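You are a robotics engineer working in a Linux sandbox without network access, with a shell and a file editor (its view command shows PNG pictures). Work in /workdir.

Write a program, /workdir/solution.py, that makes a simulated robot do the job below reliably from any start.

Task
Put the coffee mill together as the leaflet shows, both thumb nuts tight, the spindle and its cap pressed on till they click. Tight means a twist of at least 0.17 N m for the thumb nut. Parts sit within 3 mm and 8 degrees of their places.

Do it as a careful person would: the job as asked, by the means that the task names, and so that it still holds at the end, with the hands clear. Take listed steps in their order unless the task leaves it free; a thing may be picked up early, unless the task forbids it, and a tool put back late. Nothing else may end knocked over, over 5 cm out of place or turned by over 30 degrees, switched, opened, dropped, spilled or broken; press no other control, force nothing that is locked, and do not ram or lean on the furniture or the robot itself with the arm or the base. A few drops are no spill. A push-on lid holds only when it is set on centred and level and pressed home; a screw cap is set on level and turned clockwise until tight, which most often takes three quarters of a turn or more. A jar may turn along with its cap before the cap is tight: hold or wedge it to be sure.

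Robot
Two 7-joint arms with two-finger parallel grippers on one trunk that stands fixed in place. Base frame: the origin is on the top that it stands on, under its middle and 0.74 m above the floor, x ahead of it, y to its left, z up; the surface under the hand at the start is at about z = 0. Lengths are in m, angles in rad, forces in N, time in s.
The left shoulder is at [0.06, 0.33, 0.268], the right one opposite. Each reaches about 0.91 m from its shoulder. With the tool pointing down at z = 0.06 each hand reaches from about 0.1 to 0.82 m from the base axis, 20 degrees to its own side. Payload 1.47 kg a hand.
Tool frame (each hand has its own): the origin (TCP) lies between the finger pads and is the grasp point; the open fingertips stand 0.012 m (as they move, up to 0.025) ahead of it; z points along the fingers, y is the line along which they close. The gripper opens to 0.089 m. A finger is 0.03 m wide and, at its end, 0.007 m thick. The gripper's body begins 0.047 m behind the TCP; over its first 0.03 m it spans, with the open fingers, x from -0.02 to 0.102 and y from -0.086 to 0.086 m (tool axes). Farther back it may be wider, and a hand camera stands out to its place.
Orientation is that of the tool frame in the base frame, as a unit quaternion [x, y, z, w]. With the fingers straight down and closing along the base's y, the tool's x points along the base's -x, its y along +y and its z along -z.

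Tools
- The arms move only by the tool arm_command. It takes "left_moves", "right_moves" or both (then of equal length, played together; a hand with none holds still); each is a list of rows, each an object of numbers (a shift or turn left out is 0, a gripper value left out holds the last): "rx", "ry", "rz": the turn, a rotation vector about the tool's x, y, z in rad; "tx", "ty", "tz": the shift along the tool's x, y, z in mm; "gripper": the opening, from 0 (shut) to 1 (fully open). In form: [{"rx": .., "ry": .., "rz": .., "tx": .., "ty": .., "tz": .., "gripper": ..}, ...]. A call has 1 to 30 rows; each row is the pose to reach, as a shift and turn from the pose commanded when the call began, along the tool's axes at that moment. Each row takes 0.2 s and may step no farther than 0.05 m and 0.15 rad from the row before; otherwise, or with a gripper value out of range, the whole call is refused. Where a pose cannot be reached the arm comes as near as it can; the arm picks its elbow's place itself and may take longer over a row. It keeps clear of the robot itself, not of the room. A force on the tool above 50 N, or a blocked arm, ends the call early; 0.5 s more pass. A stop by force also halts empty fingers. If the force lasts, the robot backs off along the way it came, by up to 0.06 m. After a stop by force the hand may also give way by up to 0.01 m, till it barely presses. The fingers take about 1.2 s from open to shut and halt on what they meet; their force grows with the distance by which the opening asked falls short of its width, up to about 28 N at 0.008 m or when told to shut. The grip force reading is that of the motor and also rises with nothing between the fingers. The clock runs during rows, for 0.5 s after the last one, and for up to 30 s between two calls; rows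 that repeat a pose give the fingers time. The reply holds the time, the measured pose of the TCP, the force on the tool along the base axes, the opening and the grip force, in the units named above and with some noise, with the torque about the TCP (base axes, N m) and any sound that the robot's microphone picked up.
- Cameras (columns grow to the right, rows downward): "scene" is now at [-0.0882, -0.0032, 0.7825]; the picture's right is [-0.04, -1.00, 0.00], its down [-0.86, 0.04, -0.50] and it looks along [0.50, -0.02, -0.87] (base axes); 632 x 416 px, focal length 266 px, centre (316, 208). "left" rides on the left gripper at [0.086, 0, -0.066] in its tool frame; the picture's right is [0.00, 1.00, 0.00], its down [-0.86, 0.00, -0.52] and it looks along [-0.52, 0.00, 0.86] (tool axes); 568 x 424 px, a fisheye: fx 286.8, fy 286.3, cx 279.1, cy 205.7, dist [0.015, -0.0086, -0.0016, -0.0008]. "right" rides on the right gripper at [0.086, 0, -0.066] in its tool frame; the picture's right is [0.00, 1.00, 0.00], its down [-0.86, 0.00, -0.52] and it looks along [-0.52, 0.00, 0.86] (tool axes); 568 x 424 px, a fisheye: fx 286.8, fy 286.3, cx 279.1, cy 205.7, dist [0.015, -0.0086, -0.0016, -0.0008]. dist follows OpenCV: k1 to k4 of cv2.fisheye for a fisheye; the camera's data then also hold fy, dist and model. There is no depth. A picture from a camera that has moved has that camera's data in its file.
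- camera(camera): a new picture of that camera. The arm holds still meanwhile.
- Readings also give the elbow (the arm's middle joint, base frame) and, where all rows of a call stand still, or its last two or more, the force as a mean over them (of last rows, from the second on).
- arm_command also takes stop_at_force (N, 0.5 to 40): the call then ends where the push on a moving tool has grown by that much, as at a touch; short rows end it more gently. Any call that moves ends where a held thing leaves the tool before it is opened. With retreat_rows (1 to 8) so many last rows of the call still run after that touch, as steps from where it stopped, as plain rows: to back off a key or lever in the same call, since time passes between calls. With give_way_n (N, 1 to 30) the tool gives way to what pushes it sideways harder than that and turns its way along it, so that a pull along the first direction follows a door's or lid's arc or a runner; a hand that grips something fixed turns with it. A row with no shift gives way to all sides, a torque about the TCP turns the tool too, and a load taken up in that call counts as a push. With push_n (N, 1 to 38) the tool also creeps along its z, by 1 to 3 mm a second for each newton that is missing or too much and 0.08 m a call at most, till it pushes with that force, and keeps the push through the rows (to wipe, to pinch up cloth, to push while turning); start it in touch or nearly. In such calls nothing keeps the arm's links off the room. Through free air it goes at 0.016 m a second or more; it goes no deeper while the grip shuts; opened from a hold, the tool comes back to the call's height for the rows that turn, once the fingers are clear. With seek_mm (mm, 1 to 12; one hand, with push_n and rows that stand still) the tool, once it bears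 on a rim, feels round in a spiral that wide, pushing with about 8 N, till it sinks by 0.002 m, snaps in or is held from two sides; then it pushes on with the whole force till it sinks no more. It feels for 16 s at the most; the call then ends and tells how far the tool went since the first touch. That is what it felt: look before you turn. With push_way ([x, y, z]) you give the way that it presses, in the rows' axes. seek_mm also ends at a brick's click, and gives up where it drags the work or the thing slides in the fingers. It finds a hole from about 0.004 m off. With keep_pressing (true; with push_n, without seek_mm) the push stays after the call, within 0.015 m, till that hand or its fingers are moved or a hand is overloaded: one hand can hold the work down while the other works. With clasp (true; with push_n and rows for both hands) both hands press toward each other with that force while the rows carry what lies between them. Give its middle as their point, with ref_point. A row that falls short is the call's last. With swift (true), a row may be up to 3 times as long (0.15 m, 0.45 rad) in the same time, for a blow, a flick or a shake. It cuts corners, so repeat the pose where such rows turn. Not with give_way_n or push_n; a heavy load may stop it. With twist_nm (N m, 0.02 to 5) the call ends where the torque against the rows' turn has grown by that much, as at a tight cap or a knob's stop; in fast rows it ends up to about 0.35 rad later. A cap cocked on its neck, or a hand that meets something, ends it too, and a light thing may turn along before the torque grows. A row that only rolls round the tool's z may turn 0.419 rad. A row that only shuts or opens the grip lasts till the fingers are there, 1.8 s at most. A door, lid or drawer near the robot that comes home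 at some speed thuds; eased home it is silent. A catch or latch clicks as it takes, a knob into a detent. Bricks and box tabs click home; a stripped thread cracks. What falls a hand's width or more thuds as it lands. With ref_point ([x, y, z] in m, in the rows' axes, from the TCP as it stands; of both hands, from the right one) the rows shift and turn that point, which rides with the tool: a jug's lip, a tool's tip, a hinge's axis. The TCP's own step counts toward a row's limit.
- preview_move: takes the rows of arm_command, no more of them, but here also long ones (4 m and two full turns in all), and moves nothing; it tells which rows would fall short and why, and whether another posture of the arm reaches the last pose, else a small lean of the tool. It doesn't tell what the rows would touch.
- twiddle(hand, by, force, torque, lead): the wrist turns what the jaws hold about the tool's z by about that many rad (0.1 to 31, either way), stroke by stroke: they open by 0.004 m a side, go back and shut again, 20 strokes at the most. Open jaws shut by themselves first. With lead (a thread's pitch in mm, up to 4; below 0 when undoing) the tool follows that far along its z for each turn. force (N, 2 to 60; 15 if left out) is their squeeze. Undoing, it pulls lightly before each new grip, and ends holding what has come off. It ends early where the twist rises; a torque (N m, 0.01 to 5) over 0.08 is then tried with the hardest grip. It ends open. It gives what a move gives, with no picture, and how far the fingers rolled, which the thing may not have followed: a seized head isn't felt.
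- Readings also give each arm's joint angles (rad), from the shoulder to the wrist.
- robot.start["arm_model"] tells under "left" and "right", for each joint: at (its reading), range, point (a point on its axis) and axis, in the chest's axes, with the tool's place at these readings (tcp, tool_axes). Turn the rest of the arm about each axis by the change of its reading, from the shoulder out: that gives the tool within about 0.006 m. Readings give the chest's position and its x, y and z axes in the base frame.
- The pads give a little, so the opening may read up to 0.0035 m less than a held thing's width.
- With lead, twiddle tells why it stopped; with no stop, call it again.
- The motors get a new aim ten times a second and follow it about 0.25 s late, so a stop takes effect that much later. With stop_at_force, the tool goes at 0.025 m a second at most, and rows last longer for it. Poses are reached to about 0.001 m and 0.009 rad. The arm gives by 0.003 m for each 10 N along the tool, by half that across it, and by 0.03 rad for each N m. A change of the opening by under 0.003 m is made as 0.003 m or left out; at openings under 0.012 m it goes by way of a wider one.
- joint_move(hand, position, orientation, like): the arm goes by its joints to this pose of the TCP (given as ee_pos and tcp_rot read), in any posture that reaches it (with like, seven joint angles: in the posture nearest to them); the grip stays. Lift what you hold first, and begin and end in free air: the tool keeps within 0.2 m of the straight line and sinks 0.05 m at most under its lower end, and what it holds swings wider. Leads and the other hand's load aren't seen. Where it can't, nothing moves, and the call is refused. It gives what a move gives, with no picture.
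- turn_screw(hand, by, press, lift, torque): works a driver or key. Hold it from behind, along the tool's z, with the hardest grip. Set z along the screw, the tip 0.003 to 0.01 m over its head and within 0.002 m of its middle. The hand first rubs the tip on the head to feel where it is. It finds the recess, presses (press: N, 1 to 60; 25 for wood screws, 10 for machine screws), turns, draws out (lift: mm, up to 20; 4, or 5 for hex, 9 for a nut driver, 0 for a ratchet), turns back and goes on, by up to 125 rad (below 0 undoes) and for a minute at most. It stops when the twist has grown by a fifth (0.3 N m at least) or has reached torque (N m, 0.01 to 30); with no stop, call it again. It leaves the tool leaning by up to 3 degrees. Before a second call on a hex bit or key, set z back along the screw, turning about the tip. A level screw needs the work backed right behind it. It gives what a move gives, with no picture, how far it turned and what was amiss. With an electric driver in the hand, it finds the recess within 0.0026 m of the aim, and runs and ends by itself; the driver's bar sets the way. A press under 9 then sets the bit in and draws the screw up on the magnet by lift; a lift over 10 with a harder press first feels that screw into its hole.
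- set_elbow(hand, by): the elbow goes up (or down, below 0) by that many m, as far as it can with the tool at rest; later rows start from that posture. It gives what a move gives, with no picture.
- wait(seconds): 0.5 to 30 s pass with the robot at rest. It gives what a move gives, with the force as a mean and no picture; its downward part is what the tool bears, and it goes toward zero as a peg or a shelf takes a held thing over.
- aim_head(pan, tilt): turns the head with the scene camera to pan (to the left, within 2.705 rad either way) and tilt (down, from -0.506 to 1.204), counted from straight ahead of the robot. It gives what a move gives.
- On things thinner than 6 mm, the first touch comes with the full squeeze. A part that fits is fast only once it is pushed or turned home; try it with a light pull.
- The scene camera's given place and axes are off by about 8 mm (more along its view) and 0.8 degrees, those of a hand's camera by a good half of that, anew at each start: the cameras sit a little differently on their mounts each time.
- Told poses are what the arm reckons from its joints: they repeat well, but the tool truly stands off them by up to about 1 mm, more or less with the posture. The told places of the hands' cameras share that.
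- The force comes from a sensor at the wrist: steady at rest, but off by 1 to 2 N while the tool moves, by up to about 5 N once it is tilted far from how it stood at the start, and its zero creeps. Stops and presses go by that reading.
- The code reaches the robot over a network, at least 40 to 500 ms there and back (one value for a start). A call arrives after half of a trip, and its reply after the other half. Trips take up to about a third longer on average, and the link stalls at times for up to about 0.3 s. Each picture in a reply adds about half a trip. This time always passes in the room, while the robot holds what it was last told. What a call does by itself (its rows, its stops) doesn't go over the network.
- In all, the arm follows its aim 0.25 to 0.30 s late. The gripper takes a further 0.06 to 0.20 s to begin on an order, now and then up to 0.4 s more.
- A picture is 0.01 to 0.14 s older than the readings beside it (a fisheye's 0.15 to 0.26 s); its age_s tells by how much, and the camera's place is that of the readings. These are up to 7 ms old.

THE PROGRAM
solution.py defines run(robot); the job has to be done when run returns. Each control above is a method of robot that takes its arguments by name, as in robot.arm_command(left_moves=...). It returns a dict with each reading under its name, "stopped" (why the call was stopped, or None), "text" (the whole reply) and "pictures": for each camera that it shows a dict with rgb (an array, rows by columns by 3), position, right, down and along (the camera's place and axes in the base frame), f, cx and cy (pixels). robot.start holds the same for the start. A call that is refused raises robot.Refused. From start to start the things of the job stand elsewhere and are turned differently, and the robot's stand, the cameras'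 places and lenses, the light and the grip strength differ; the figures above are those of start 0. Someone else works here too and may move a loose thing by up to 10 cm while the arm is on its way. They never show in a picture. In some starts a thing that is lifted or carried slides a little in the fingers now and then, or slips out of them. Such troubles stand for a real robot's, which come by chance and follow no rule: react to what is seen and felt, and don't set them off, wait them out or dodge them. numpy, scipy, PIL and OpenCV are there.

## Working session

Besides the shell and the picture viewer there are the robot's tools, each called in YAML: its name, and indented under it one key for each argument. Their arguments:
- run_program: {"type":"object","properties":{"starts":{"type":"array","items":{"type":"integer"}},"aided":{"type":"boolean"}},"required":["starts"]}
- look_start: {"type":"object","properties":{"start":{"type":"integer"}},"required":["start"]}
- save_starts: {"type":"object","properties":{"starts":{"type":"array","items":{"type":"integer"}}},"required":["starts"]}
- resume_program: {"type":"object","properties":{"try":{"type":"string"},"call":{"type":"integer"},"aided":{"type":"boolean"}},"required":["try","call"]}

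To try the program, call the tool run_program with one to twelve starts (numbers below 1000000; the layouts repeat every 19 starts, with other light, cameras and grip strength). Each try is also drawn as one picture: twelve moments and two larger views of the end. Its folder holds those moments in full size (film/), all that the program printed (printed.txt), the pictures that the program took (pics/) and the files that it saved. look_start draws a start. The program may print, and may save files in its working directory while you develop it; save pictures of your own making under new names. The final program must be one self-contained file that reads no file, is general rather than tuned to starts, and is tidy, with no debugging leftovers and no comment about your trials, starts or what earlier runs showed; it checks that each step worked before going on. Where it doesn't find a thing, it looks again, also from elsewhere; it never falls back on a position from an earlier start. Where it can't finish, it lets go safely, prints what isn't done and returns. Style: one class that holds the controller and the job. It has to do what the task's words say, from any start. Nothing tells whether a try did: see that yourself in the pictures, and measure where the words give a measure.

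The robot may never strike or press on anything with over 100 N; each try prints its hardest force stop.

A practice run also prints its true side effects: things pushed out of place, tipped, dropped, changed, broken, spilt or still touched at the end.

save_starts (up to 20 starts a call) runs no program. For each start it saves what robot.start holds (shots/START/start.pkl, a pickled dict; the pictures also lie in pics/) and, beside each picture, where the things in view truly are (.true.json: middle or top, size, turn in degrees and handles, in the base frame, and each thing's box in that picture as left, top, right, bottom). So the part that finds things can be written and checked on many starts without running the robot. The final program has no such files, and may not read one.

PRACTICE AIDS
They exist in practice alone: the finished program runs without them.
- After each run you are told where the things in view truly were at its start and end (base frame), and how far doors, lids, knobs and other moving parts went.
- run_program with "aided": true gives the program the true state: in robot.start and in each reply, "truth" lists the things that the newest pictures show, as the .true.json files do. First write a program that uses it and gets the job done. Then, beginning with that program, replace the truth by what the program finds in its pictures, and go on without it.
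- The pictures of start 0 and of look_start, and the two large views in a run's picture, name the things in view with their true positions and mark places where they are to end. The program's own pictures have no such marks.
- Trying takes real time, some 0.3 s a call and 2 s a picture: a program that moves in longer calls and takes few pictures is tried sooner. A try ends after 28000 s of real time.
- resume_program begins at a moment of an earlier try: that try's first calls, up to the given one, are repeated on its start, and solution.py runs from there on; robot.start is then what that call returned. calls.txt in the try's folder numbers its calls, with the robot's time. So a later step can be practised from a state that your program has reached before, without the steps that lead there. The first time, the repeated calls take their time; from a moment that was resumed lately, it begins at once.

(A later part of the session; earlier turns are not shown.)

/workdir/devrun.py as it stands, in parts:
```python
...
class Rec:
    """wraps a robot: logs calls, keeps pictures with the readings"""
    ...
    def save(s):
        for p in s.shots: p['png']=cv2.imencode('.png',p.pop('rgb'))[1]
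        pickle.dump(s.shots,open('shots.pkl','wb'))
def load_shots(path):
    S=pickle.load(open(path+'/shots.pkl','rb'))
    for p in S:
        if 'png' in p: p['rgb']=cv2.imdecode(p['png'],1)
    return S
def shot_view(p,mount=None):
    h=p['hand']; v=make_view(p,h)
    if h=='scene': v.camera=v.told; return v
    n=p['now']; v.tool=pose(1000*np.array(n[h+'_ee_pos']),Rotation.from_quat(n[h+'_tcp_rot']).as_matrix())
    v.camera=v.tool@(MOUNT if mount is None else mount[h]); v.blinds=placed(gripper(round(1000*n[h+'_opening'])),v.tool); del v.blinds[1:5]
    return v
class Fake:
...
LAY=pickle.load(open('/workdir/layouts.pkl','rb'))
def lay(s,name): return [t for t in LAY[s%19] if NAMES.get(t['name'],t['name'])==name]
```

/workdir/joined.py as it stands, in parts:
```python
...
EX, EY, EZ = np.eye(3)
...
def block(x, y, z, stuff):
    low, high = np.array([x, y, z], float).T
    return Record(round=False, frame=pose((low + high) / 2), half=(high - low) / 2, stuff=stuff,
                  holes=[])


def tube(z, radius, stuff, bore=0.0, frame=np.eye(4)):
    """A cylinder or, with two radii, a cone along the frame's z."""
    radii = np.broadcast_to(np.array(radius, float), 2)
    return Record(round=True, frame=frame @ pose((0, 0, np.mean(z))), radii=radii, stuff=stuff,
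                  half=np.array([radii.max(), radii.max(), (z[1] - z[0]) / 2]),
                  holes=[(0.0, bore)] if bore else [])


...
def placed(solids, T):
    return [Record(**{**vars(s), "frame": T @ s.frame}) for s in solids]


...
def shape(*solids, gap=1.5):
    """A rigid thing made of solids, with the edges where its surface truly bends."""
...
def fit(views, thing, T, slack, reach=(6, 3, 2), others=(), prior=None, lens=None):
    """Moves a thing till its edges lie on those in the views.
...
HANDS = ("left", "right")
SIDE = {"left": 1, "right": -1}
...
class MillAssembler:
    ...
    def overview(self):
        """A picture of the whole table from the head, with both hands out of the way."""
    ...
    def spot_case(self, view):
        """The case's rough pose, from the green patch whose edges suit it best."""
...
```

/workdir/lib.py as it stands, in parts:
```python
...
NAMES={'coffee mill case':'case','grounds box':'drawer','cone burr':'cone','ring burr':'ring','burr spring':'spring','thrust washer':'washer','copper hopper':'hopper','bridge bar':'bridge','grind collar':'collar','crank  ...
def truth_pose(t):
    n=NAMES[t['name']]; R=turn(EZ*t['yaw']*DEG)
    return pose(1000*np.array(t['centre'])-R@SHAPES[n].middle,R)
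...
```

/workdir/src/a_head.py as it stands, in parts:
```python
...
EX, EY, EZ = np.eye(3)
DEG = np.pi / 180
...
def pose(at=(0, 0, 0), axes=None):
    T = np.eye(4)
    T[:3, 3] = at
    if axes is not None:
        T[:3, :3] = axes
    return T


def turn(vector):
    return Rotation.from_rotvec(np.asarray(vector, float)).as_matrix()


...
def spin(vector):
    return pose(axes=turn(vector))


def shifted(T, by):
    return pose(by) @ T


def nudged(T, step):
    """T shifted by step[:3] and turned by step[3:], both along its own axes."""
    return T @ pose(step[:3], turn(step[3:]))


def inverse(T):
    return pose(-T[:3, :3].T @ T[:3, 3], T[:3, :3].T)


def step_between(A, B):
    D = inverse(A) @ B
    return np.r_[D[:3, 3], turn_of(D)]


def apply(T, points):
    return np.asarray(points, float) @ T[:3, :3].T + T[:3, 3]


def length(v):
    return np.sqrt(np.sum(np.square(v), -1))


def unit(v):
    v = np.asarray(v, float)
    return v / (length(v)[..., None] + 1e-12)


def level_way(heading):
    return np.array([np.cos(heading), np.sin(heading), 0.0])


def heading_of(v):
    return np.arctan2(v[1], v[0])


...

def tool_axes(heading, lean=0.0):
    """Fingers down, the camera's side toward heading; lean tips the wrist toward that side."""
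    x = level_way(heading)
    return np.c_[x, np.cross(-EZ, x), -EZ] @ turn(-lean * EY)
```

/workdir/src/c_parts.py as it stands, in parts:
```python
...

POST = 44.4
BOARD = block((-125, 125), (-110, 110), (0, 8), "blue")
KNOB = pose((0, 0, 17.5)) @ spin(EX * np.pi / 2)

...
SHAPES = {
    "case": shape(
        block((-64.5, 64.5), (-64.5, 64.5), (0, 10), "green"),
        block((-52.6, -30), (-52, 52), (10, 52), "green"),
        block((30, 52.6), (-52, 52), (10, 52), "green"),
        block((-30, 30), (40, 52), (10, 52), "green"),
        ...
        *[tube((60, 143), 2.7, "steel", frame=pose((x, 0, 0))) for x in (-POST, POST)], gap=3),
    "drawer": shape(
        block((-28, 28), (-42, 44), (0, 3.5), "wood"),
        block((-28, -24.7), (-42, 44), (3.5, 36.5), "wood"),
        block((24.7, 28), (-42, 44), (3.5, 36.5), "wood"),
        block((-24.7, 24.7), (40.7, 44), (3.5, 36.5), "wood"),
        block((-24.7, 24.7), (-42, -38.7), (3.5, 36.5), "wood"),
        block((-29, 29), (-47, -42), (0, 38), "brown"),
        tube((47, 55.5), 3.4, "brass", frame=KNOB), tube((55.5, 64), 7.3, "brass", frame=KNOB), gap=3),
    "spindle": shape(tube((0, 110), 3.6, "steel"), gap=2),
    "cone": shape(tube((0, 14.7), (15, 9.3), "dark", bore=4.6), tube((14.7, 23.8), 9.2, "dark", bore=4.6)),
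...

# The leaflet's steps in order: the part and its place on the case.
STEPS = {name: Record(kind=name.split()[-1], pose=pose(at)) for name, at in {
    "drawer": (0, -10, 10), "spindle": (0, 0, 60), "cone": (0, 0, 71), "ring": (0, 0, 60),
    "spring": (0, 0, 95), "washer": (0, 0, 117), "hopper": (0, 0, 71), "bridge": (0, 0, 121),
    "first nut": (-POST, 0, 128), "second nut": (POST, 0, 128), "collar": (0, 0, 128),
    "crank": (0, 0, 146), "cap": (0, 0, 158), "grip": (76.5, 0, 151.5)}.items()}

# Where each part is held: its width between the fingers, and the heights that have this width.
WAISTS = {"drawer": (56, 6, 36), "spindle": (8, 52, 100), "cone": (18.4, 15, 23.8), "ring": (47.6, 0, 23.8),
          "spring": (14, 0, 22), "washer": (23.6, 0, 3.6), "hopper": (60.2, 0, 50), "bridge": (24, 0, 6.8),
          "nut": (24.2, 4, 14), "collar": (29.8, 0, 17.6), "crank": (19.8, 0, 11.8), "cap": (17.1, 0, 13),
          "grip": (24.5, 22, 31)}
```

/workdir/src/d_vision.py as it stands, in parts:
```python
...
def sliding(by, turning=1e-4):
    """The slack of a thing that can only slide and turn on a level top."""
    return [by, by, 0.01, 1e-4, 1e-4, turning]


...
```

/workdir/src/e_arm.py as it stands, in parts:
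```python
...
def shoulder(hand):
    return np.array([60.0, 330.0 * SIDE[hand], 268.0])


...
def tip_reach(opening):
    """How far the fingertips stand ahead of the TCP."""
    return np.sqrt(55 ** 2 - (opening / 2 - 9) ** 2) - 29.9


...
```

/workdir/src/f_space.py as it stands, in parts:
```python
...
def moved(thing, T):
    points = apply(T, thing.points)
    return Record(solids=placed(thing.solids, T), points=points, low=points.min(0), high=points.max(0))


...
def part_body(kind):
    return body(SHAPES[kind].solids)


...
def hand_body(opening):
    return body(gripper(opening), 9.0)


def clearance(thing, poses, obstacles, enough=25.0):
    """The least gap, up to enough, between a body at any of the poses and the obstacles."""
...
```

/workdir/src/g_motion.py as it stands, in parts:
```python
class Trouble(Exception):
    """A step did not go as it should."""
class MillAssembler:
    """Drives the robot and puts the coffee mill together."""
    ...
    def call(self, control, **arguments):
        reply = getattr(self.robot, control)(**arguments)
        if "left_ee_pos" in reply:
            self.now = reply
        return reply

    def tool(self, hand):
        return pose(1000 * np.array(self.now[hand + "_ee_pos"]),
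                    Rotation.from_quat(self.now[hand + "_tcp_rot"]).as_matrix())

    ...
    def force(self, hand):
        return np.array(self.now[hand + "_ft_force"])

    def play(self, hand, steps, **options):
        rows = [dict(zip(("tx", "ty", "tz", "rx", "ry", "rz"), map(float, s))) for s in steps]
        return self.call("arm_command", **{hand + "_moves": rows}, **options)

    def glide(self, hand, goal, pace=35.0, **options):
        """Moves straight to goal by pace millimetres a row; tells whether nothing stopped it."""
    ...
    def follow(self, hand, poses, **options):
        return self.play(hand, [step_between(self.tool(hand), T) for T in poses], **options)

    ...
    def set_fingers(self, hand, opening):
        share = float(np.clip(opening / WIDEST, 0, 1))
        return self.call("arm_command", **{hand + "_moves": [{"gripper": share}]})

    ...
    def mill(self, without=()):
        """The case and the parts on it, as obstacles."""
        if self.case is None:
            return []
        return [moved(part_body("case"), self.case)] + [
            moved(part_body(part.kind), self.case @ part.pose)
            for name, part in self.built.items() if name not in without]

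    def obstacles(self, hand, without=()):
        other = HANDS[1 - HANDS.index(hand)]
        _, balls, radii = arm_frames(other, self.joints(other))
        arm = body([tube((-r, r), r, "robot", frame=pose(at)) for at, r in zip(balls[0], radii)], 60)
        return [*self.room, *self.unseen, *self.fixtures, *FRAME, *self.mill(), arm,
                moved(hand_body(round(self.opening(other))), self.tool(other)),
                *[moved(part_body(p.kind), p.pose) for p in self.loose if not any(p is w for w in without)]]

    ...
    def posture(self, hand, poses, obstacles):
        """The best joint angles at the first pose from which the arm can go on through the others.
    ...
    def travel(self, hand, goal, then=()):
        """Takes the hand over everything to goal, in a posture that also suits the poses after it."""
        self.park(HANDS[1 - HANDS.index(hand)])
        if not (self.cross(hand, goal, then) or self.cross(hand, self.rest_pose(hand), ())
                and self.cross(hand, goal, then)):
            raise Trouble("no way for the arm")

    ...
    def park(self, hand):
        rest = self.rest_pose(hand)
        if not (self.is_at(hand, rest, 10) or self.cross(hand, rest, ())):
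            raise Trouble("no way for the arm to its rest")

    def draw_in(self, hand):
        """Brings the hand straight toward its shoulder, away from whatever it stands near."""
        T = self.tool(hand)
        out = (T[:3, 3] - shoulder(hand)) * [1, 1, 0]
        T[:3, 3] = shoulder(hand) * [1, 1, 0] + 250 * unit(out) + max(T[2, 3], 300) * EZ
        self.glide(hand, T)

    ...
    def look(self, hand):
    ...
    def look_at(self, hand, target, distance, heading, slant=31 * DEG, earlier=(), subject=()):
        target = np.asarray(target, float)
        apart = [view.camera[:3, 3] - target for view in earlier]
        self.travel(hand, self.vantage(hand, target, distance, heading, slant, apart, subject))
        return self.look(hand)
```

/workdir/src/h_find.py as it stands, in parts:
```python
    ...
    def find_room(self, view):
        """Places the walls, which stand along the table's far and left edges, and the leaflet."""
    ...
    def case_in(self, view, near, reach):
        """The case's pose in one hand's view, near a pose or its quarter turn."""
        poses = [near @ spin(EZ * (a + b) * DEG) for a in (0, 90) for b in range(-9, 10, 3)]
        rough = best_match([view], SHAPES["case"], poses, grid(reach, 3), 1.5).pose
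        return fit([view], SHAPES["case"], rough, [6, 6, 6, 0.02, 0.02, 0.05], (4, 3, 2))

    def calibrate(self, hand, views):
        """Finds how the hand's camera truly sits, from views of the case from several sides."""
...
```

```bash
cd /workdir
cat >> src/h_find.py <<'E'

    def study_case(self, hand):
        """Looks at the case from five sides and sets the hand's camera right by it."""
        middle = self.case[:3, 3] + 60 * EZ
        views = [self.look_at(hand, middle, 260, heading_of(middle - shoulder(hand)), 20 * DEG)]
        self.case = upright(self.case_in(views[0], self.case, 30).pose)
        for side, slant, distance, aside in ((90, 55, 220, 0), (10, 25, 190, 60), (-90, 55, 220, 0),
                                             (190, 35, 280, -110)):
            side = heading_of(self.case[:3, 0]) + side * DEG
            target = middle + aside * level_way(side + np.pi / 2) - 0.4 * abs(aside) * level_way(side)
            views.append(self.look_at(hand, target, distance, side, slant * DEG))
        if self.calibrate(hand, views) < 0.25:
            raise Trouble("the case was not seen well")
        return views
E
python3 - <<'E'
p='src/a_head.py'; s=open(p).read()
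s=s.replace('''def tool_axes(''','''def upright(T, height=0.0):
    """The level pose at this height that is most like T."""
    return pose((T[0, 3], T[1, 3], height), turn(EZ * heading_of(T[:3, 0])))


def tool_axes(''')
open(p,'w').write(s)
p='src/c_parts.py'; s=open(p).read()
s=s.replace('POST = 44.4','POST = 44.0').replace('76.5','76')
open(p,'w').write(s)
E
cat > src/f_zgrips.py <<'E'
# ---------------------------------------------------------------- ways to hold a part

@lru_cache(None)
def grips(kind):
    """Tool poses in a part's frame that close across its waist, the best ones first."""
    width, low, high = WAISTS[kind]
    tip = tip_reach(width)
    waist = np.outer(np.linspace(low, high, 25), EZ)
    found = {}
    for lean, height, beyond in itertools.product((0, 12, -12, 25, -25, 35, -35, 45, -45),
                                                  np.linspace(low, high, 9)[:-1], (0, 1.5)):
        if beyond and height > low:
            continue
        G = pose(height * EZ, tool_axes(0, lean * DEG)) @ pose((beyond - tip) * EZ)
        x, _, z = apply(inverse(G), waist).T
        overlap = (high - low) * np.mean((np.abs(x) < 14) & (z < tip + 0.01) & (z > tip - 36))
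        cost = abs(lean) / 25 + 6 / min(overlap + beyond, 30) + 0.01 * max(0, high - height - 30)
        if overlap > min(4.0, 0.6 * (high - low)):
            found[lean, height, beyond] = Record(pose=G, lean=lean, cost=cost)
    return sorted(found.values(), key=lambda g: g.cost)


def turnings(kind):
    """The turns about a part's own z under which the fingers find the same waist."""
    return np.arange(0, 360, 15 if SHAPES[kind].round else 180) * DEG
E
cat > src/k_handle.py <<'E'
    # ------------------------------------------------------------ planning a grip

    def options(self, hand, part, T, grip, obstacles, way_in, spare):
        """Ways to set the hand with this grip on a part at T, turned about the part's z; best first.

        way_in lists the shifts through which the hand comes, spare the openings beyond the waist.
        """
        found = []
        for angle in turnings(part.kind):
            goal = T @ spin(angle * EZ) @ grip.pose
            poses = [shifted(goal, by) for by in way_in]
            for extra in spare:
                opening = round(WAISTS[part.kind][0] + extra)
                if clearance(hand_body(opening), [goal], obstacles, 1) < 0.4:
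                    continue
                wide = [o for o in obstacles if o.low[2] > -1]
                gap = clearance(hand_body(opening), poses, wide, 8)
                if gap >= 0.4:
                    found.append(Record(hand=hand, goal=goal, angle=angle, opening=opening, first=poses[0],
                                        cost=0.8 / (gap + 0.6) + 0.04 * (spare[0] - extra)))
                    break
        for option in found:
            plan = self.posture(hand, [option.first, option.goal], obstacles)
            option.cost += plan.cost if plan else np.inf
        return sorted((o for o in found if np.isfinite(o.cost)), key=lambda o: o.cost)

    def pick_options(self, hand, part, grip):
        axis = part.pose[:3, 2] if part.pose[2, 2] > 0.5 else EZ
        way_in = [h * axis for h in (55, 40, 25, 12, 0)]
        return self.options(hand, part, part.pose, grip, self.obstacles(hand, [part]), way_in, (14, 9, 6))

    def place_options(self, hand, part, grip, goal, rise):
        way_in = [h * EZ for h in np.linspace(rise, 0, int(rise / 14) + 2)]
        return self.options(hand, part, goal, grip, self.obstacles(hand), way_in, (9, 5))

    def plan(self, part, goal, rise):
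        """The hand and grip with which a part is best taken from where it lies to goal."""
        best = None
        for grip in grips(part.kind):
            if best and best.cost < grip.cost + 0.25:
                break
            for hand in sorted(HANDS, key=lambda h: length(shoulder(h) - part.pose[:3, 3])):
                places = self.place_options(hand, part, grip, goal, rise)
                picks = self.pick_options(hand, part, grip) if places else []
                if picks:
                    cost = grip.cost + picks[0].cost + places[0].cost
                    if best is None or cost < best.cost:
                        best = Record(cost=cost, hand=hand, grip=grip, pick=picks[0], place=places[0])
                    break
        return best
E
cat >> devrun.py <<'E'
def truth_part(t):
    n=NAMES[t['name']]
    return Record(kind=n,pose=truth_pose(t),tilt=t['tilt'])
def truth_world(m,s):
    L=LAY[s%19]
    m.loose=[truth_part(t) for t in L if t['name'] in NAMES and 'case' not in t['name']]
    g=lambda k:[p for p in m.loose if p.kind==k][0].pose
    R=turn(EZ*heading_of(g('bridge')[:3,0])); A=pose(g('bridge')[:3,3]*[1,1,0]-R@[-45,80,0],R)
    a=heading_of(g('spindle')[:3,3]-g('washer')[:3,3])-np.arctan2(150,85); R=turn(EZ*a); B=pose(g('spindle')[:3,3]*[1,1,0]-R@[80,80,0],R)
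    m.fixtures+=[moved(part_body('crank board'),A),moved(part_body('burr board'),B)]; m.unseen=[]
E
cat > t_plan.py <<'E'
from devrun import *
import sys
S=load_shots('runs/011_start22'); now=S[0]['now']
for run in sys.argv[1:]:
    S=load_shots(run); s=int(run.split('start')[1]); m=MillAssembler(Fake(S[0]['now']))
    m.find_room(shot_view(S[0])); truth_world(m,s); m.case=truth_pose(lay(s,'case')[0])
    for name,st in STEPS.items():
        part=[p for p in m.loose if p.kind==st.kind][0]; t0=time.time()
        if name!='drawer':
            p=m.plan(part,m.case@st.pose,max(20,185-st.pose[2,3]) if name!='spindle' else 30)
            if p: print(name,p.hand,'lean',p.grip.lean,'tip z',round(apply(p.grip.pose,[0,0,tip_reach(WAISTS[st.kind][0])])[2],1),'cost',np.array([p.grip.cost,p.pick.cost,p.place.cost]),'place hd',round(p.place.angle/DEG),p.pick.opening,p.place.opening,round(time.time()-t0,1))
            else: print(name,'NONE',round(time.time()-t0,1))
        m.loose=[p for p in m.loose if p is not part]; m.built[name]=st
E
python3 t_plan.py runs/011_start0
```

```text
spindle left lean 0 tip z 70.0 cost [0.2  0.11 0.1 ] place hd 330 22 17 0.2
cone left lean 25 tip z 13.6 cost [1.58 0.11 0.19] place hd 90 32 27 1.5
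ring NONE 3.9
spring left lean 0 tip z 11.0 cost [0.52 0.14 0.15] place hd 330 28 23 1.0
washer left lean 0 tip z -1.5 cost [1.18 0.59 0.11] place hd 330 38 33 0.3
hopper left lean 35 tip z 31.2 cost [1.7  0.2  0.18] place hd 345 74 69 7.0
bridge right lean 12 tip z -1.5 cost [1.2  0.25 0.56] place hd 180 38 29 0.4
first nut right lean 0 tip z 2.5 cost [0.52 0.1  0.19] place hd 180 38 33 0.2
second nut right lean 0 tip z 2.5 cost [0.52 0.56 0.17] place hd 0 38 33 1.5
collar right lean 0 tip z 0.0 cost [0.34 0.11 0.12] place hd 180 44 39 0.5
crank right lean 0 tip z 2.9 cost [0.67 0.19 0.2 ] place hd 180 34 29 0.1
cap right lean 0 tip z 4.9 cost [0.72 0.38 0.14] place hd 90 31 26 3.1
grip right lean 25 tip z 20.6 cost [1.57 0.43 0.1 ] place hd 150 38 34 6.4
```

```bash
cd /workdir && cat > t_ring.py <<'E'
from devrun import *
S=load_shots('runs/011_start0'); m=MillAssembler(Fake(S[0]['now'])); m.case=np.eye(4)
names=list(STEPS)
for name in ('cone','ring','hopper','bridge'):
    m.built={n:STEPS[n] for n in names[:names.index(name)]}; st=STEPS[name]; obs=m.mill(); w=WAISTS[st.kind][0]
    print(name)
    for lean in (0,12,-12,20,25,-25,30,35,-35,45,-45):
        o=[]
        for h in np.linspace(WAISTS[st.kind][1],WAISTS[st.kind][2],9)[:-1]:
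            G=pose(h*EZ,tool_axes(0,lean*DEG))@pose(-tip_reach(w)*EZ)
            c=[(clearance(hand_body(round(w+5)),[st.pose@spin(a*EZ)@G],obs,9),a) for a in np.arange(0,180,7.5 if st.kind!='bridge' else 180)*DEG]
            o.append('%4.0f:%4.1f@%3.0f'%(h,max(c)[0],max(c)[1]/DEG))
        print('  ',lean,' '.join(o[::1 if name=='ring' else 2][-4:]))
E
python3 t_ring.py
```

```text
cone
   0   15:-0.4@ 98   17:-0.4@ 98   19:-0.4@ 98   22:-0.4@ 98
   12   15:-0.0@ 45   17:-0.2@112   19:-0.2@112   22:-0.2@112
   -12   15:-0.0@ 45   17:-0.2@112   19:-0.2@112   22:-0.2@112
   20   15: 1.5@ 90   17: 2.3@ 90   19: 1.6@ 90   22: 2.1@165
   25   15: 6.8@ 90   17: 6.5@ 90   19: 7.7@ 90   22: 6.8@ 90
   -25   15: 1.6@ 90   17: 1.2@ 90   19: 1.4@ 98   22: 0.5@ 98
   30   15: 6.2@ 82   17: 7.9@ 90   19: 7.9@ 90   22: 7.9@ 90
   35   15: 5.8@ 75   17: 7.1@ 98   19: 7.9@ 98   22: 7.9@ 98
   -35   15: 5.8@105   17: 7.1@ 82   19: 7.9@ 98   22: 7.9@ 98
   45   15: 4.4@105   17: 5.9@105   19: 7.5@105   22: 7.9@105
   -45   15: 4.4@ 98   17: 5.9@ 75   19: 7.5@ 75   22: 7.9@105
ring
   0   12:-0.1@ 60   15:-0.3@ 98   18:-0.3@ 98   21:-0.3@ 98
   12   12:-0.6@158   15:-0.3@ 90   18:-0.3@ 90   21:-0.1@ 98
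   -12   12:-0.6@158   15:-0.3@ 90   18:-0.3@ 90   21:-0.1@ 98
   20   12:-1.7@165   15:-0.5@172   18:-0.2@ 90   21:-0.2@ 90
   25   12:-2.6@165   15:-1.1@158   18: 0.6@ 90   21: 0.5@ 90
   -25   12:-2.6@165   15:-1.1@158   18: 0.6@ 90   21: 0.5@ 90
   30   12:-3.0@158   15:-1.3@135   18: 0.1@ 90   21: 1.3@ 90
   35   12:-2.9@ 52   15:-1.6@158   18:-1.1@165   21: 1.3@ 90
   -35   12:-2.9@ 52   15:-1.6@158   18:-1.1@165   21: 1.3@ 90
   45   12:-2.6@142   15:-2.6@142   18:-2.2@128   21:-0.2@172
   -45   12:-2.6@142   15:-2.6@142   18:-2.2@128   21:-0.2@172
hopper
   0    0:-0.1@ 60   12:-0.5@ 68   25:-0.5@ 68   38: 6.4@165
   12    0:-0.6@ 15   12:-0.2@ 90   25:-0.2@ 90   38: 7.0@165
   -12    0:-0.9@ 98   12:-0.2@ 90   25:-0.2@ 90   38: 7.0@165
   20    0:-0.2@ 52   12: 0.2@135   25: 1.0@165   38: 8.9@165
   25    0:-0.1@105   12:-0.1@ 98   25: 5.3@150   38: 8.9@172
   -25    0:-0.1@ 98   12:-0.1@ 98   25:-0.1@ 98   38: 9.0@172
   30    0:-0.1@ 52   12:-0.1@ 52   25: 6.8@150   38: 9.0@172
   35    0:-0.2@105   12:-0.2@105   25: 6.0@150   38: 9.0@172
   -35    0:-0.2@105   12:-0.2@105   25: 6.0@150   38: 9.0@172
   45    0:-0.6@ 90   12:-0.6@ 90   25: 5.8@150   38: 9.0@172
   -45    0:-0.6@ 90   12:-0.6@ 90   25: 5.8@150   38: 9.0@172
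bridge
   0    0: 2.1@  0    2: 2.1@  0    3: 3.6@  0    5: 5.3@  0
   12    0: 2.2@  0    2: 2.2@  0    3: 2.2@  0    5: 2.2@  0
   -12    0: 2.1@  0    2: 2.1@  0    3: 2.1@  0    5: 2.1@  0
   20    0: 1.5@  0    2: 1.9@  0    3: 2.6@  0    5: 2.6@  0
   25    0: 1.0@  0    2: 1.5@  0    3: 2.2@  0    5: 2.8@  0
   -25    0: 1.5@  0    2: 1.5@  0    3: 2.1@  0    5: 2.1@  0
   30    0: 0.6@  0    2: 1.1@  0    3: 1.6@  0    5: 2.5@  0
   35    0: 0.1@  0    2: 0.6@  0    3: 1.4@  0    5: 1.8@  0
   -35    0:-0.1@  0    2: 1.3@  0    3: 1.8@  0    5: 1.8@  0
   45    0:-0.1@  0    2:-0.1@  0    3: 0.1@  0    5: 1.1@  0
   -45    0:-0.1@  0    2:-0.1@  0    3: 0.1@  0    5: 1.3@  0
```

```bash
cd /workdir && cat > src/f_zgrips.py <<'E'
# ---------------------------------------------------------------- ways to hold a part

@lru_cache(None)
def grips(kind):
    """Tool poses in a part's frame that close across its waist, the best ones first."""
    width, low, high = WAISTS[kind]
    tip, span = tip_reach(width), high - low
    waist = np.outer(np.linspace(low, high, 49), EZ)
    heights = [low - 3, low - 1.5, *(high - d for d in (48, 36, 27, 20, 15, 12, 9, 7, 5.5) if d < span), low]
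    found = []
    for lean, height, aside in itertools.product((0, 9, 14, -14, 19, 25, -25, 35, -35, 45, -45), heights, (0, 10)):
        G = pose(height * EZ, tool_axes(0, lean * DEG)) @ pose((aside * np.sign(lean), 0, -tip))
        x, _, z = apply(inverse(G), waist).T
        overlap = span * np.mean((np.abs(x) < 14) & (z < tip + 0.01) & (z > tip - 36))
        if (overlap >= min(5.0, 0.9 * span) and (lean or not aside) and (span < 12 or height >= low)
                and clearance(hand_body(round(width + 2)), [G], [part_body(kind)], 1) > 0.2):
            cost = abs(lean) / 25 + 0.015 * aside + 5 / min(overlap + max(0, low - height), 30)
            found.append(Record(pose=G, lean=lean, aside=aside, height=height, cost=cost))
    return sorted(found, key=lambda g: g.cost)


def turnings(kind):
    """The turns about a part's own z under which the fingers find the same waist."""
    return np.arange(0, 360, 15 if SHAPES[kind].round else 180) * DEG
E
sed -i "s/'tip z',round(apply(p.grip.pose,\[0,0,tip_reach(WAISTS\[st.kind\]\[0\])\])\[2\],1)/'h',p.grip.height,'aside',p.grip.aside/" t_plan.py; python3 t_plan.py runs/011_start0
cat > t_ring.py <<'E'
from devrun import *
S=load_shots('runs/011_start0'); m=MillAssembler(Fake(S[0]['now'])); m.case=np.eye(4)
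names=list(STEPS)
for name in ('ring',):
    m.built={n:STEPS[n] for n in names[:names.index(name)]}; st=STEPS[name]; obs=m.mill(); w=WAISTS[st.kind][0]
    for g in grips(name):
      o=[]
      for drop in (0,4,7):
        c=[(clearance(hand_body(round(w+5)),[shifted(st.pose,drop*EZ)@spin(a*EZ)@g.pose],obs,9),a) for a in np.arange(0,180,7.5)*DEG]
        o.append((round(max(c)[0],1),round(max(c)[1]/DEG)))
      if max(o)[0]>1: print(g.lean,g.aside,g.height,round(g.cost,2),[tuple(map(float,a)) for a in o])
E
python3 t_ring.py
```

```text
spindle left lean 0 h 64 aside 0 cost [0.17 0.1  0.1 ] place hd 330 22 17 0.3
cone left lean 14 h 13.5 aside 10 cost [1.2  0.11 0.31] place hd 15 32 27 2.2
ring left lean 14 h 14.8 aside 10 cost [1.25 0.11 0.91] place hd 90 62 53 6.7
spring left lean 0 h 10 aside 0 cost [0.41 0.15 0.18] place hd 330 28 23 0.8
washer left lean 9 h -3 aside 0 cost [1.12 0.25 0.12] place hd 45 38 33 0.9
hopper left lean 35 h 30 aside 0 cost [1.65 0.2  0.18] place hd 345 74 69 23.9
bridge right lean 9 h -3 aside 0 cost [0.87 0.22 0.55] place hd 180 38 29 0.6
first nut right lean 0 h 1 aside 0 cost [0.38 0.1  0.19] place hd 180 38 33 0.3
second nut right lean 0 h 2.5 aside 0 cost [0.43 0.56 0.17] place hd 0 38 33 3.0
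collar right lean 0 h 0 aside 0 cost [0.28 0.11 0.12] place hd 180 44 39 0.3
crank right lean 0 h 2.8000000000000007 aside 0 cost [0.56 0.2  0.21] place hd 180 34 29 0.1
cap right lean 0 h 4 aside 0 cost [0.55 0.41 0.17] place hd 90 31 26 2.0
grip right lean 25 h 19 aside 0 cost [1.42 0.43 0.1 ] place hd 165 38 34 15.7
14 10 8.8 1.04 [(-2.7, 172.0), (-0.0, 105.0), (1.2, 90.0)]
14 10 11.8 1.12 [(-0.8, 172.0), (1.2, 90.0), (1.3, 90.0)]
14 10 14.8 1.25 [(0.9, 90.0), (1.3, 90.0), (1.3, 90.0)]
19 10 11.8 1.32 [(-1.7, 172.0), (0.6, 90.0), (1.3, 90.0)]
14 10 16.8 1.4 [(1.3, 90.0), (1.2, 90.0), (2.8, 150.0)]
19 10 14.8 1.45 [(-0.4, 90.0), (1.3, 90.0), (1.3, 90.0)]
14 10 18.3 1.57 [(1.3, 90.0), (1.3, 150.0), (2.8, 150.0)]
19 10 16.8 1.6 [(1.3, 90.0), (1.3, 90.0), (1.3, 90.0)]
25 10 11.8 1.69 [(-2.7, 172.0), (-0.0, 105.0), (1.3, 90.0)]
25 10 14.8 1.69 [(-0.0, 105.0), (1.3, 90.0), (1.3, 90.0)]
-25 10 11.8 1.69 [(-2.7, 172.0), (-0.0, 105.0), (1.3, 90.0)]
-25 10 14.8 1.69 [(-0.0, 105.0), (1.3, 90.0), (1.3, 90.0)]
19 10 18.3 1.77 [(1.3, 90.0), (1.3, 90.0), (1.8, 150.0)]
25 10 16.8 1.84 [(-0.0, 105.0), (1.3, 90.0), (1.3, 90.0)]
-25 10 16.8 1.84 [(-0.0, 105.0), (1.3, 90.0), (1.3, 90.0)]
35 0 14.8 1.94 [(-1.6, 158.0), (-0.1, 165.0), (1.3, 90.0)]
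-35 0 14.8 1.94 [(-1.6, 158.0), (-0.1, 165.0), (1.3, 90.0)]
25 10 18.3 2.01 [(1.2, 90.0), (1.3, 90.0), (1.3, 90.0)]
-25 10 18.3 2.01 [(1.2, 90.0), (1.3, 90.0), (1.3, 90.0)]
35 0 16.8 2.09 [(-1.6, 158.0), (1.3, 90.0), (1.3, 90.0)]
-35 0 16.8 2.09 [(-1.6, 158.0), (1.3, 90.0), (1.3, 90.0)]
35 0 18.3 2.26 [(-0.6, 165.0), (1.3, 90.0), (1.3, 90.0)]
-35 0 18.3 2.26 [(-0.6, 165.0), (1.3, 90.0), (1.3, 90.0)]
35 10 16.8 2.29 [(-0.0, 105.0), (0.4, 90.0), (1.7, 90.0)]
-35 10 16.8 2.29 [(-0.0, 105.0), (0.4, 90.0), (1.7, 90.0)]
35 10 18.3 2.41 [(-0.0, 105.0), (0.5, 98.0), (1.8, 90.0)]
-35 10 18.3 2.41 [(-0.0, 105.0), (0.5, 98.0), (1.8, 90.0)]
45 0 16.8 2.49 [(-2.2, 128.0), (-0.2, 172.0), (1.3, 90.0)]
-45 0 16.8 2.49 [(-2.2, 128.0), (-0.2, 172.0), (1.3, 90.0)]
45 0 18.3 2.66 [(-2.2, 128.0), (1.3, 90.0), (1.3, 90.0)]
-45 0 18.3 2.66 [(-2.2, 128.0), (1.3, 90.0), (1.3, 90.0)]
```

```bash
cd /workdir && sed -i 's/"cone": (18.4, 15, 23.8)/"cone": (18.4, 18, 23.8)/' src/c_parts.py && python3 - <<'E' 2>&1 | head -40
from devrun import *
import cProfile,pstats
S=load_shots('runs/011_start0'); m=MillAssembler(Fake(S[0]['now'])); m.find_room(shot_view(S[0])); truth_world(m,0); m.case=truth_pose(lay(0,'case')[0])
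names=list(STEPS); m.built={n:STEPS[n] for n in names[:names.index('bridge')]}
part=[p for p in m.loose if p.kind=='bridge'][0]
for g in grips('bridge')[:4]:
    print(g.lean,g.height,[round(o.cost,2) for o in m.place_options('right',part,g,m.case@STEPS['bridge'].pose,60)],[round(o.cost,2) for o in m.pick_options('right',part,g)])
m.built={n:STEPS[n] for n in names[:names.index('hopper')]}
part=[p for p in m.loose if p.kind=='hopper'][0]
cProfile.run("m.plan(part,m.case@STEPS['hopper'].pose,110)",'/tmp/p'); pstats.Stats('/tmp/p').sort_stats('cumtime').print_stats(12)
E
```

```text
0 -3 [np.float64(0.81), np.float64(0.83)] [np.float64(0.4), np.float64(0.49)]
0 -1.5 [np.float64(0.8), np.float64(0.83)] [np.float64(0.48), np.float64(0.58)]
0 0 [np.float64(0.8), np.float64(0.83)] [np.float64(0.59), np.float64(0.7)]
9 -3 [np.float64(0.55), np.float64(0.76)] [np.float64(0.22), np.float64(0.25)]
Thu Dec 24 00:40:55 2026    /tmp/p

         20172493 function calls in 27.891 seconds

   Ordered by: cumulative time
   List reduced from 164 to 12 due to restriction <12>

   ncalls  tottime  percall  cumtime  percall filename:lineno(function)
        1    0.000    0.000   27.891   27.891 {built-in method builtins.exec}
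        1    0.000    0.000   27.891   27.891 <string>:1(<module>)
        1    0.004    0.004   27.891   27.891 /workdir/joined.py:1021(plan)
      272    0.125    0.000   26.854    0.099 /workdir/joined.py:988(options)
      188    0.018    0.000   17.392    0.093 /workdir/joined.py:1017(place_options)
    15025    3.005    0.000   14.511    0.001 /workdir/joined.py:569(clearance)
     2399    0.477    0.000   11.942    0.005 /workdir/joined.py:743(posture)
    63937    0.275    0.000   10.791    0.000 /workdir/joined.py:134(depth_in_any)
       84    0.008    0.000   10.321    0.123 /workdir/joined.py:1012(pick_options)
   347711    6.104    0.000    9.937    0.000 /workdir/joined.py:119(depth_in)
     4738    0.586    0.000    7.749    0.002 /workdir/joined.py:732(arm_is_clear)
  1402587    4.870    0.000    4.870    0.000 {method 'reduce' of 'numpy.ufunc' objects}
```

```bash
cd /workdir && sed -i 's|cost = abs(lean) / 25 + 0.015 \* aside|cost = 0.25 * bool(lean) + abs(lean) / 25 + 0.015 * aside|' src/f_zgrips.py && cat > src/k_handle.py <<'E'
    # ------------------------------------------------------------ planning a grip

    def site(self, hand, kind, T, way_in, spare, without=()):
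        """A place where a hand is to close on a part or let it go.

        way_in lists the shifts through which the hand comes, spare the openings beyond the waist.
        """
        return Record(hand=hand, kind=kind, pose=T, way_in=way_in, spare=spare, reach={},
                      obstacles=self.obstacles(hand, without))

    def pick_site(self, hand, part):
        axis = part.pose[:3, 2] if part.pose[2, 2] > 0.5 else EZ
        return self.site(hand, part.kind, part.pose, [h * axis for h in (55, 40, 25, 12, 0)], (14, 9, 6), [part])

    def place_site(self, hand, kind, T, rise):
        return self.site(hand, kind, T, [h * EZ for h in np.linspace(rise, 0, int(rise / 14) + 2)], (9, 5))

    def stance(self, site, grip):
        """The best way to stand at a site with this grip, turned about the part's z, or None."""
        goals = {a: site.pose @ spin(a * EZ) @ grip.pose for a in turnings(site.kind)}
        if grip.lean not in site.reach:
            plans = {a: self.posture(site.hand, [shifted(T, site.way_in[0]), T], site.obstacles)
                     for a, T in goals.items()}
            site.reach[grip.lean] = sorted((plan.cost, a) for a, plan in plans.items() if plan)
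        best = None
        for awkward, angle in site.reach[grip.lean]:
            if best and best.cost < awkward + 0.12:
                break
            for extra in site.spare:
                opening = round(WAISTS[site.kind][0] + extra)
                poses = [shifted(goals[angle], by) for by in site.way_in]
                if clearance(hand_body(opening), poses[-1:], site.obstacles, 1) < 0.4:
                    continue
                gap = clearance(hand_body(opening), poses, site.obstacles[1:], 8)
                cost = awkward + 0.8 / (max(gap, 0) + 0.6) + 0.04 * (site.spare[0] - extra)
                if gap >= 0.4 and (best is None or cost < best.cost):
                    best = Record(cost=cost, angle=angle, opening=opening, goal=goals[angle], first=poses[0])
                if gap > 3:
                    break
        return best

    def plan(self, part, goal, rise):
        """The hand and grip with which a part is best taken from where it lies to goal, or None."""
        best = None
        for extra, hand in zip((0, 0.4), sorted(HANDS, key=lambda h: length(shoulder(h) - part.pose[:3, 3]))):
            source, target = self.pick_site(hand, part), self.place_site(hand, part.kind, goal, rise)
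            for grip in grips(part.kind):
                if best and best.cost < grip.cost + extra + 0.3:
                    break
                pick = self.stance(source, grip)
                place = pick and self.stance(target, grip)
                if place and (best is None or grip.cost + extra + pick.cost + place.cost < best.cost):
                    best = Record(cost=grip.cost + extra + pick.cost + place.cost, hand=hand, grip=grip,
                                  pick=pick, place=place)
        return best
E
python3 t_plan.py runs/011_start0
```

```text
spindle left lean 0 h 64 aside 0 cost [0.17 0.1  0.1 ] place hd 330 22 17 0.3
cone left lean 14 h 15 aside 10 cost [1.53 0.11 0.32] place hd 195 32 27 2.1
ring left lean 19 h 16.8 aside 10 cost [1.85 0.11 0.66] place hd 90 62 53 7.4
spring left lean 0 h 7 aside 0 cost [0.34 0.13 0.21] place hd 330 28 23 0.4
washer left lean 0 h -3 aside 0 cost [0.76 0.62 0.11] place hd 330 38 33 0.3
hopper right lean 0 h 35 aside 0 cost [0.33 0.1  0.24] place hd 150 74 69 4.9
bridge right lean 0 h -3 aside 0 cost [0.51 0.4  0.48] place hd 180 38 29 0.1
first nut right lean 0 h 1 aside 0 cost [0.38 0.1  0.19] place hd 180 38 33 0.3
second nut right lean 0 h 2.5 aside 0 cost [0.43 0.56 0.17] place hd 0 38 33 0.7
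collar right lean 0 h 0 aside 0 cost [0.28 0.11 0.12] place hd 180 44 39 0.3
crank right lean 0 h 2.8000000000000007 aside 0 cost [0.56 0.19 0.21] place hd 180 34 29 0.1
cap right lean 0 h 4 aside 0 cost [0.55 0.42 0.17] place hd 90 31 26 0.5
grip left lean 14 h 19 aside 0 cost [1.23 0.11 0.1 ] place hd 60 38 34 1.9
```

```bash
cd /workdir && python3 - <<'E'
p='src/c_parts.py'; s=open(p).read()
a=s.index('    "drawer": shape('); b=s.index('    "spindle": shape')
s=s[:a]+'''    "drawer": shape(
        block((-16, 70), (-28, 28), (0, 3.5), "wood"),
        block((-16, 70), (-28, -24.7), (3.5, 36.5), "wood"),
        block((-16, 70), (24.7, 28), (3.5, 36.5), "wood"),
        block((66.7, 70), (-24.7, 24.7), (3.5, 36.5), "wood"),
        block((-16, -12.7), (-24.7, 24.7), (3.5, 36.5), "wood"),
        block((-21, -16), (-29, 29), (0, 38), "brown"),
        tube((21, 29.5), 3.4, "brass", frame=KNOB), tube((29.5, 38), 7.3, "brass", frame=KNOB), gap=3),
'''+s[b:]
s=s.replace('spin(EX * np.pi / 2)','spin(-EY * np.pi / 2)')
a=s.index("# The leaflet's steps"); b=s.index('# Where each part is held')
s=s[:a]+'''# The leaflet's steps in order: where each part is to sit on the case, and the height of its underside
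# when it first meets what it goes over or into.
STEPS = {name: Record(kind=name.split()[-1], pose=pose(at, turn(EZ * angle * DEG)), entry=entry)
         for name, at, angle, entry in (
             ("drawer", (0, -36, 10), 90, 10), ("spindle", (0, 0, 60), 0, 71), ("cone", (0, 0, 71), 0, 170),
             ("ring", (0, 0, 60), 0, 170), ("spring", (0, 0, 95), 0, 170), ("washer", (0, 0, 117), 0, 170),
             ("hopper", (0, 0, 71), 0, 170), ("bridge", (0, 0, 121), 0, 170),
             ("first nut", (-POST, 0, 128), 0, 143), ("second nut", (POST, 0, 128), 0, 143),
             ("collar", (0, 0, 128), 0, 170), ("crank", (0, 0, 146), 0, 170), ("cap", (0, 0, 158), 0, 170),
             ("grip", (76, 0, 151.5), 0, 171))}

'''+s[b:]
s=s.replace('"drawer": (56, 6, 36)','"drawer": (56, 8, 36)')
open(p,'w').write(s)
p='lib.py'; s=open(p).read()
s=s.replace("R=turn(EZ*t['yaw']*DEG)","R=turn(EZ*(t['yaw']+90*(n=='drawer'))*DEG)")
open(p,'w').write(s)
E
cat > src/l_work.py <<'E'
    # ------------------------------------------------------------ taking and placing

    def locate(self, part, views):
        """Brings a part's pose up to date from close views."""
        found = fit(views, SHAPES[part.kind], part.pose, sliding(4, 1e-4 if SHAPES[part.kind].round else 0.1),
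                    (6, 3, 2))
        print("  located", part.kind, step_between(part.pose, found.pose)[:2], round(found.support, 2))
        part.pose = found.pose

    def close_in(self, hand, goal, way):
        """Goes to goal from the side of way, slowly at the end; tells whether it got there."""
        self.glide(hand, shifted(goal, 22 * way), stop_at_force=None)
        return not self.follow(hand, [shifted(goal, d * way) for d in (17, 12, 8, 4, 0)], stop_at_force=8)["stopped"]

    def take(self, part, plan):
        hand, width = plan.hand, WAISTS[part.kind][0]
        way = unit(plan.pick.first[:3, 3] - plan.pick.goal[:3, 3])
        self.set_fingers(hand, plan.pick.opening)
        self.travel(hand, plan.pick.first, [plan.pick.goal])
        self.locate(part, [self.look(hand)])
        goal = part.pose @ spin(plan.pick.angle * EZ) @ plan.grip.pose
        self.close_in(hand, goal, way)
        self.set_fingers(hand, 0)
        off = step_between(goal, self.tool(hand))
        print("  grasp off", off[:3], "opening", self.opening(hand), width)
        if not width - 4.5 < self.opening(hand) < width + 2:
            raise Trouble("the fingers did not close on the " + part.kind)
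        self.loose = [p for p in self.loose if p is not part]
        self.held[hand] = Record(kind=part.kind, hold=inverse(plan.grip.pose @ pose(off[:3] * [1, 0, 1])))
        self.glide(hand, shifted(self.tool(hand), 55 * way), pace=14)

    def refit_hold(self, hand, view):
        part = self.held[hand]
        found = fit([view], SHAPES[part.kind], view.tool @ part.hold, [2, 0.5, 0.4, 0.004, 0.03, 0.004], (5, 3, 2))
        step = step_between(view.tool @ part.hold, found.pose)
        print("  in hand", step * [1, 1, 1, 57, 57, 57], round(found.support, 2))
        part.hold = nudged(part.hold, step * [1, 0, 1, 0, 1, 0])

    def refit_case(self, hand, view):
        others = [s for o in self.mill()[1:] for s in o.solids]
        if self.held[hand]:
            others += placed(SHAPES[self.held[hand].kind].solids, view.tool @ self.held[hand].hold)
        found = fit([view], SHAPES["case"], self.case, sliding(2, 0.01), (4, 2, 2), others)
        print("  case", step_between(self.case, found.pose)[[0, 1, 5]] * [1, 1, 57], round(found.support, 2))
        self.case = found.pose

    def height_over(self, hand, goal):
        return self.tool(hand)[2, 3] - goal[2, 3]

    def lower(self, hand, goal, force=4.0):
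        """Goes straight down to goal and a little beyond, till it touches; gives the height left."""
        top = self.height_over(hand, goal) - 2
        heights = np.linspace(top, -3, int(np.clip((top + 3) / 3, 2, 30)))
        self.follow(hand, [shifted(goal, h * EZ) for h in heights], stop_at_force=force)
        return self.height_over(hand, goal)

    def push_down(self, hand, force, rows=4, **options):
        way = self.tool(hand)[:3, :3].T @ -EZ
        return self.play(hand, [np.zeros(6)] * rows, push_n=force, push_way=way.tolist(), **options)

    def let_go(self, hand, opening, rise):
        self.set_fingers(hand, opening)
        self.held[hand] = None
        self.glide(hand, shifted(self.tool(hand), rise * EZ), pace=20)

    def set_on(self, name, plan):
        """Threads the held part onto its place; gives the tool's pose at which it sits home."""
        hand, step = plan.hand, STEPS[name]
        entry = step.entry - step.pose[2, 3]

        def goal():
            return self.case @ step.pose @ spin(plan.place.angle * EZ) @ inverse(self.held[hand].hold)

        self.travel(hand, shifted(goal(), (entry + 18) * EZ), [goal()])
        view = self.look(hand)
        self.refit_hold(hand, view)
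        self.refit_case(hand, view)
        for heights in ((14, 10), (6.5, 3)):
            self.follow(hand, [shifted(goal(), (entry + h) * EZ) for h in heights])
        print("  over", step_between(shifted(goal(), (entry + 3) * EZ), self.tool(hand)) * [1, 1, 1, 57, 57, 57])
        left = self.lower(hand, goal())
        print("  left", round(left, 1), self.force(hand))
        if left > 3 and left > entry - 3:
            self.push_down(hand, 8, seek_mm=4)
            print("  sought", step_between(goal(), self.tool(hand))[:3])
        return goal()

    def fit_part(self, name):
        step = STEPS[name]
        part = min((p for p in self.loose if p.kind == step.kind), key=lambda p: length(p.pose[:3, 3] - self.case[:3, 3]))
        if name == "drawer":
            return self.fit_drawer(part)
        entry = step.entry - step.pose[2, 3]
        plan = self.plan(part, lambda hand: self.place_site(hand, part.kind, self.case @ step.pose, entry + 18))
        print(name, plan.hand, plan.grip.lean, plan.grip.height, plan.grip.aside, round(plan.place.angle / DEG))
        hand = plan.hand
        self.take(part, plan)
        goal = self.set_on(name, plan)
        if name in ("spindle", "cap"):
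            reply = self.push_down(hand, 28, 10)
            print("  pressed", round(self.height_over(hand, goal), 1), "click" in reply["text"])
        if step.kind == "nut":
            for _ in range(3):
                reply = self.call("twiddle", hand=hand, by=20, torque=0.25, lead=1.0)
                print("  twiddled", round(self.height_over(hand, goal), 1))
                if "no stop" not in reply["text"]:
                    break
        self.let_go(hand, plan.place.opening, max(entry + 10, 25))
        self.built[name] = step

    def fit_drawer(self, part):
        inward = self.case[:3, 1]
        half_in = shifted(self.case @ STEPS["drawer"].pose, -39 * inward)
        way_in = [-57 * inward + 60 * EZ, -57 * inward + 30 * EZ, -57 * inward, -28 * inward, 0 * EZ]
        plan = self.plan(part, lambda hand: self.site(hand, "drawer", half_in, way_in, (9,), [part]))
        print("drawer", plan.hand, plan.grip.lean, plan.grip.height)
        hand = plan.hand
        self.take(part, plan)

        def goal(back, up):
            T = self.case @ shifted(STEPS["drawer"].pose, (0, -back, up))
            return T @ spin(plan.place.angle * EZ) @ inverse(self.held[hand].hold)

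        self.held[hand].hold = self.held[hand].hold
        self.travel(hand, goal(96, 45), [goal(39, 0)])
        view = self.look(hand)
        self.refit_case(hand, view)
        self.follow(hand, [goal(96, up) for up in (30, 15, 8, 2)], stop_at_force=8)
        self.follow(hand, [goal(back, 2) for back in np.linspace(93, 39, 14)], stop_at_force=5)
        print("  in", step_between(goal(39, 2), self.tool(hand))[:3], self.force(hand))
        print("  left", self.lower(hand, goal(39, 0), 3))
        self.let_go(hand, plan.place.opening, 45)
        self.set_fingers(hand, 0)
        axes = self.tool(hand)[:3, :3]

        def pusher(back, up):
            tip = apply(self.case, (0, -36 - 38 - 15 - back, 20 + up))
            return pose(tip - tip_reach(0) * axes[:, 2], axes)

        self.follow(hand, [pusher(46, 45)])
        self.follow(hand, [pusher(46, up) for up in (30, 15, 6, 0)], stop_at_force=8)
        self.follow(hand, [pusher(back, 0) for back in np.linspace(43, -12, 19)], stop_at_force=4)
        print("  pushed", step_between(pusher(0, 0), self.tool(hand))[:3], self.force(hand))
        self.follow(hand, [pusher(8, 0), pusher(8, 25), pusher(8, 60)])
        self.built["drawer"] = STEPS["drawer"]
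E
python3 - <<'E'
p='/workdir/src/l_work.py'; s=open(p).read()
s=s.replace(", stop_at_force=None","").replace("        self.held[hand].hold = self.held[hand].hold\n","")
open(p,'w').write(s)
p='/workdir/src/k_handle.py'; s=open(p).read()
s=s.replace("def plan(self, part, goal, rise):","def plan(self, part, place_site):").replace("self.place_site(hand, part.kind, goal, rise)\n","place_site(hand)\n")
s=s.replace("from where it lies to goal, or None.","from where it lies to a site, or None.")
open(p,'w').write(s)
p='/workdir/t_plan.py'; s=open(p).read()
s=s.replace("m.plan(part,m.case@st.pose,max(20,185-st.pose[2,3]) if name!='spindle' else 30)","m.plan(part,lambda h:m.place_site(h,part.kind,m.case@st.pose,st.entry+18-st.pose[2,3]))")
open(p,'w').write(s)
E
cat >> devrun.py <<'E'
def checkpoint(m,rec,name):
    st={k:v for k,v in vars(m).items() if k not in('robot','now')}
    pickle.dump(st,open(f'state_{name.replace(" ","_")}.pkl','wb')); print('--- checkpoint',name,'after call',rec.n,'t',m.now['time_s'],file=rec.log,flush=True)
def restore(m,path): vars(m).update(pickle.load(open(path,'rb')))
def start_no():
    import os,re; return int(re.search(r'start(\d+)',os.getcwd()).group(1))
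def fix_opening(m,s):
    if m.case[:3,0]@truth_pose(lay(s,'case')[0])[:3,0]<0: m.case=m.case@spin(EZ*np.pi)
E
cat > solution.py <<'E'
import os; os.environ['OPENBLAS_NUM_THREADS']='1'
import sys; sys.path.insert(0,'/workdir')
from devrun import *
RESUME=None
def run(robot):
    rec=Rec(robot); m=MillAssembler(rec); t0=time.process_time(); s=start_no()
    try:
        if RESUME: restore(m,'/workdir/runs/'+RESUME)
        else:
            for h in HANDS: m.draw_in(h)
            v=m.overview(); m.find_room(v); m.case=m.spot_case(v)
            for h in HANDS:
                rec.tag='case'; m.study_case(h); rec.tag='survey'
                for x,y,hd in ((90,160,20),(400,200,180),(480,380,180),(280,400,0)):
                    m.look_at(h,(x,y*SIDE[h],0),320,hd*DEG*SIDE[h],12*DEG)
            fix_opening(m,s); truth_world(m,s)
        for name in STEPS:
            if name not in m.built:
                checkpoint(m,rec,name); rec.tag=name; m.fit_part(name)
        for h in HANDS: m.park(h)
    except Exception: print(traceback.format_exc()[-700:])
    print('cpu',time.process_time()-t0)
    rec.save()
E
python3 t_plan.py runs/011_start22 | head -20
```

```text
spindle left lean 0 h 64 aside 0 cost [0.17 0.11 0.1 ] place hd 255 22 17 0.3
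cone left lean 14 h 15 aside 10 cost [1.53 0.16 0.3 ] place hd 195 32 27 2.4
ring left lean 14 h 14.8 aside 10 cost [1.5  0.32 0.8 ] place hd 270 62 53 7.9
spring left lean 0 h 10 aside 0 cost [0.41 0.16 0.22] place hd 255 28 23 0.4
washer left lean 0 h -3 aside 0 cost [0.76 0.96 0.11] place hd 255 38 33 0.5
hopper right lean 9 h 35 aside 0 cost [0.94 0.1  0.23] place hd 330 74 69 4.7
bridge right lean 0 h -3 aside 0 cost [0.51 0.18 0.48] place hd 0 38 29 0.1
first nut right lean 0 h 4 aside 0 cost [0.5  0.34 0.16] place hd 45 38 33 0.5
second nut left lean 9 h 2.5 aside 0 cost [1.04 0.1  0.18] place hd 0 38 33 2.9
collar right lean 0 h 0 aside 0 cost [0.28 0.12 0.15] place hd 0 44 39 0.2
crank right lean 0 h 2.8000000000000007 aside 0 cost [0.56 0.24 0.21] place hd 0 34 29 0.1
cap right lean 0 h 4 aside 0 cost [0.55 0.36 0.17] place hd 300 31 26 0.4
grip left lean 0 h 19 aside 0 cost [0.42 0.1  0.1 ] place hd 120 38 34 0.8
```

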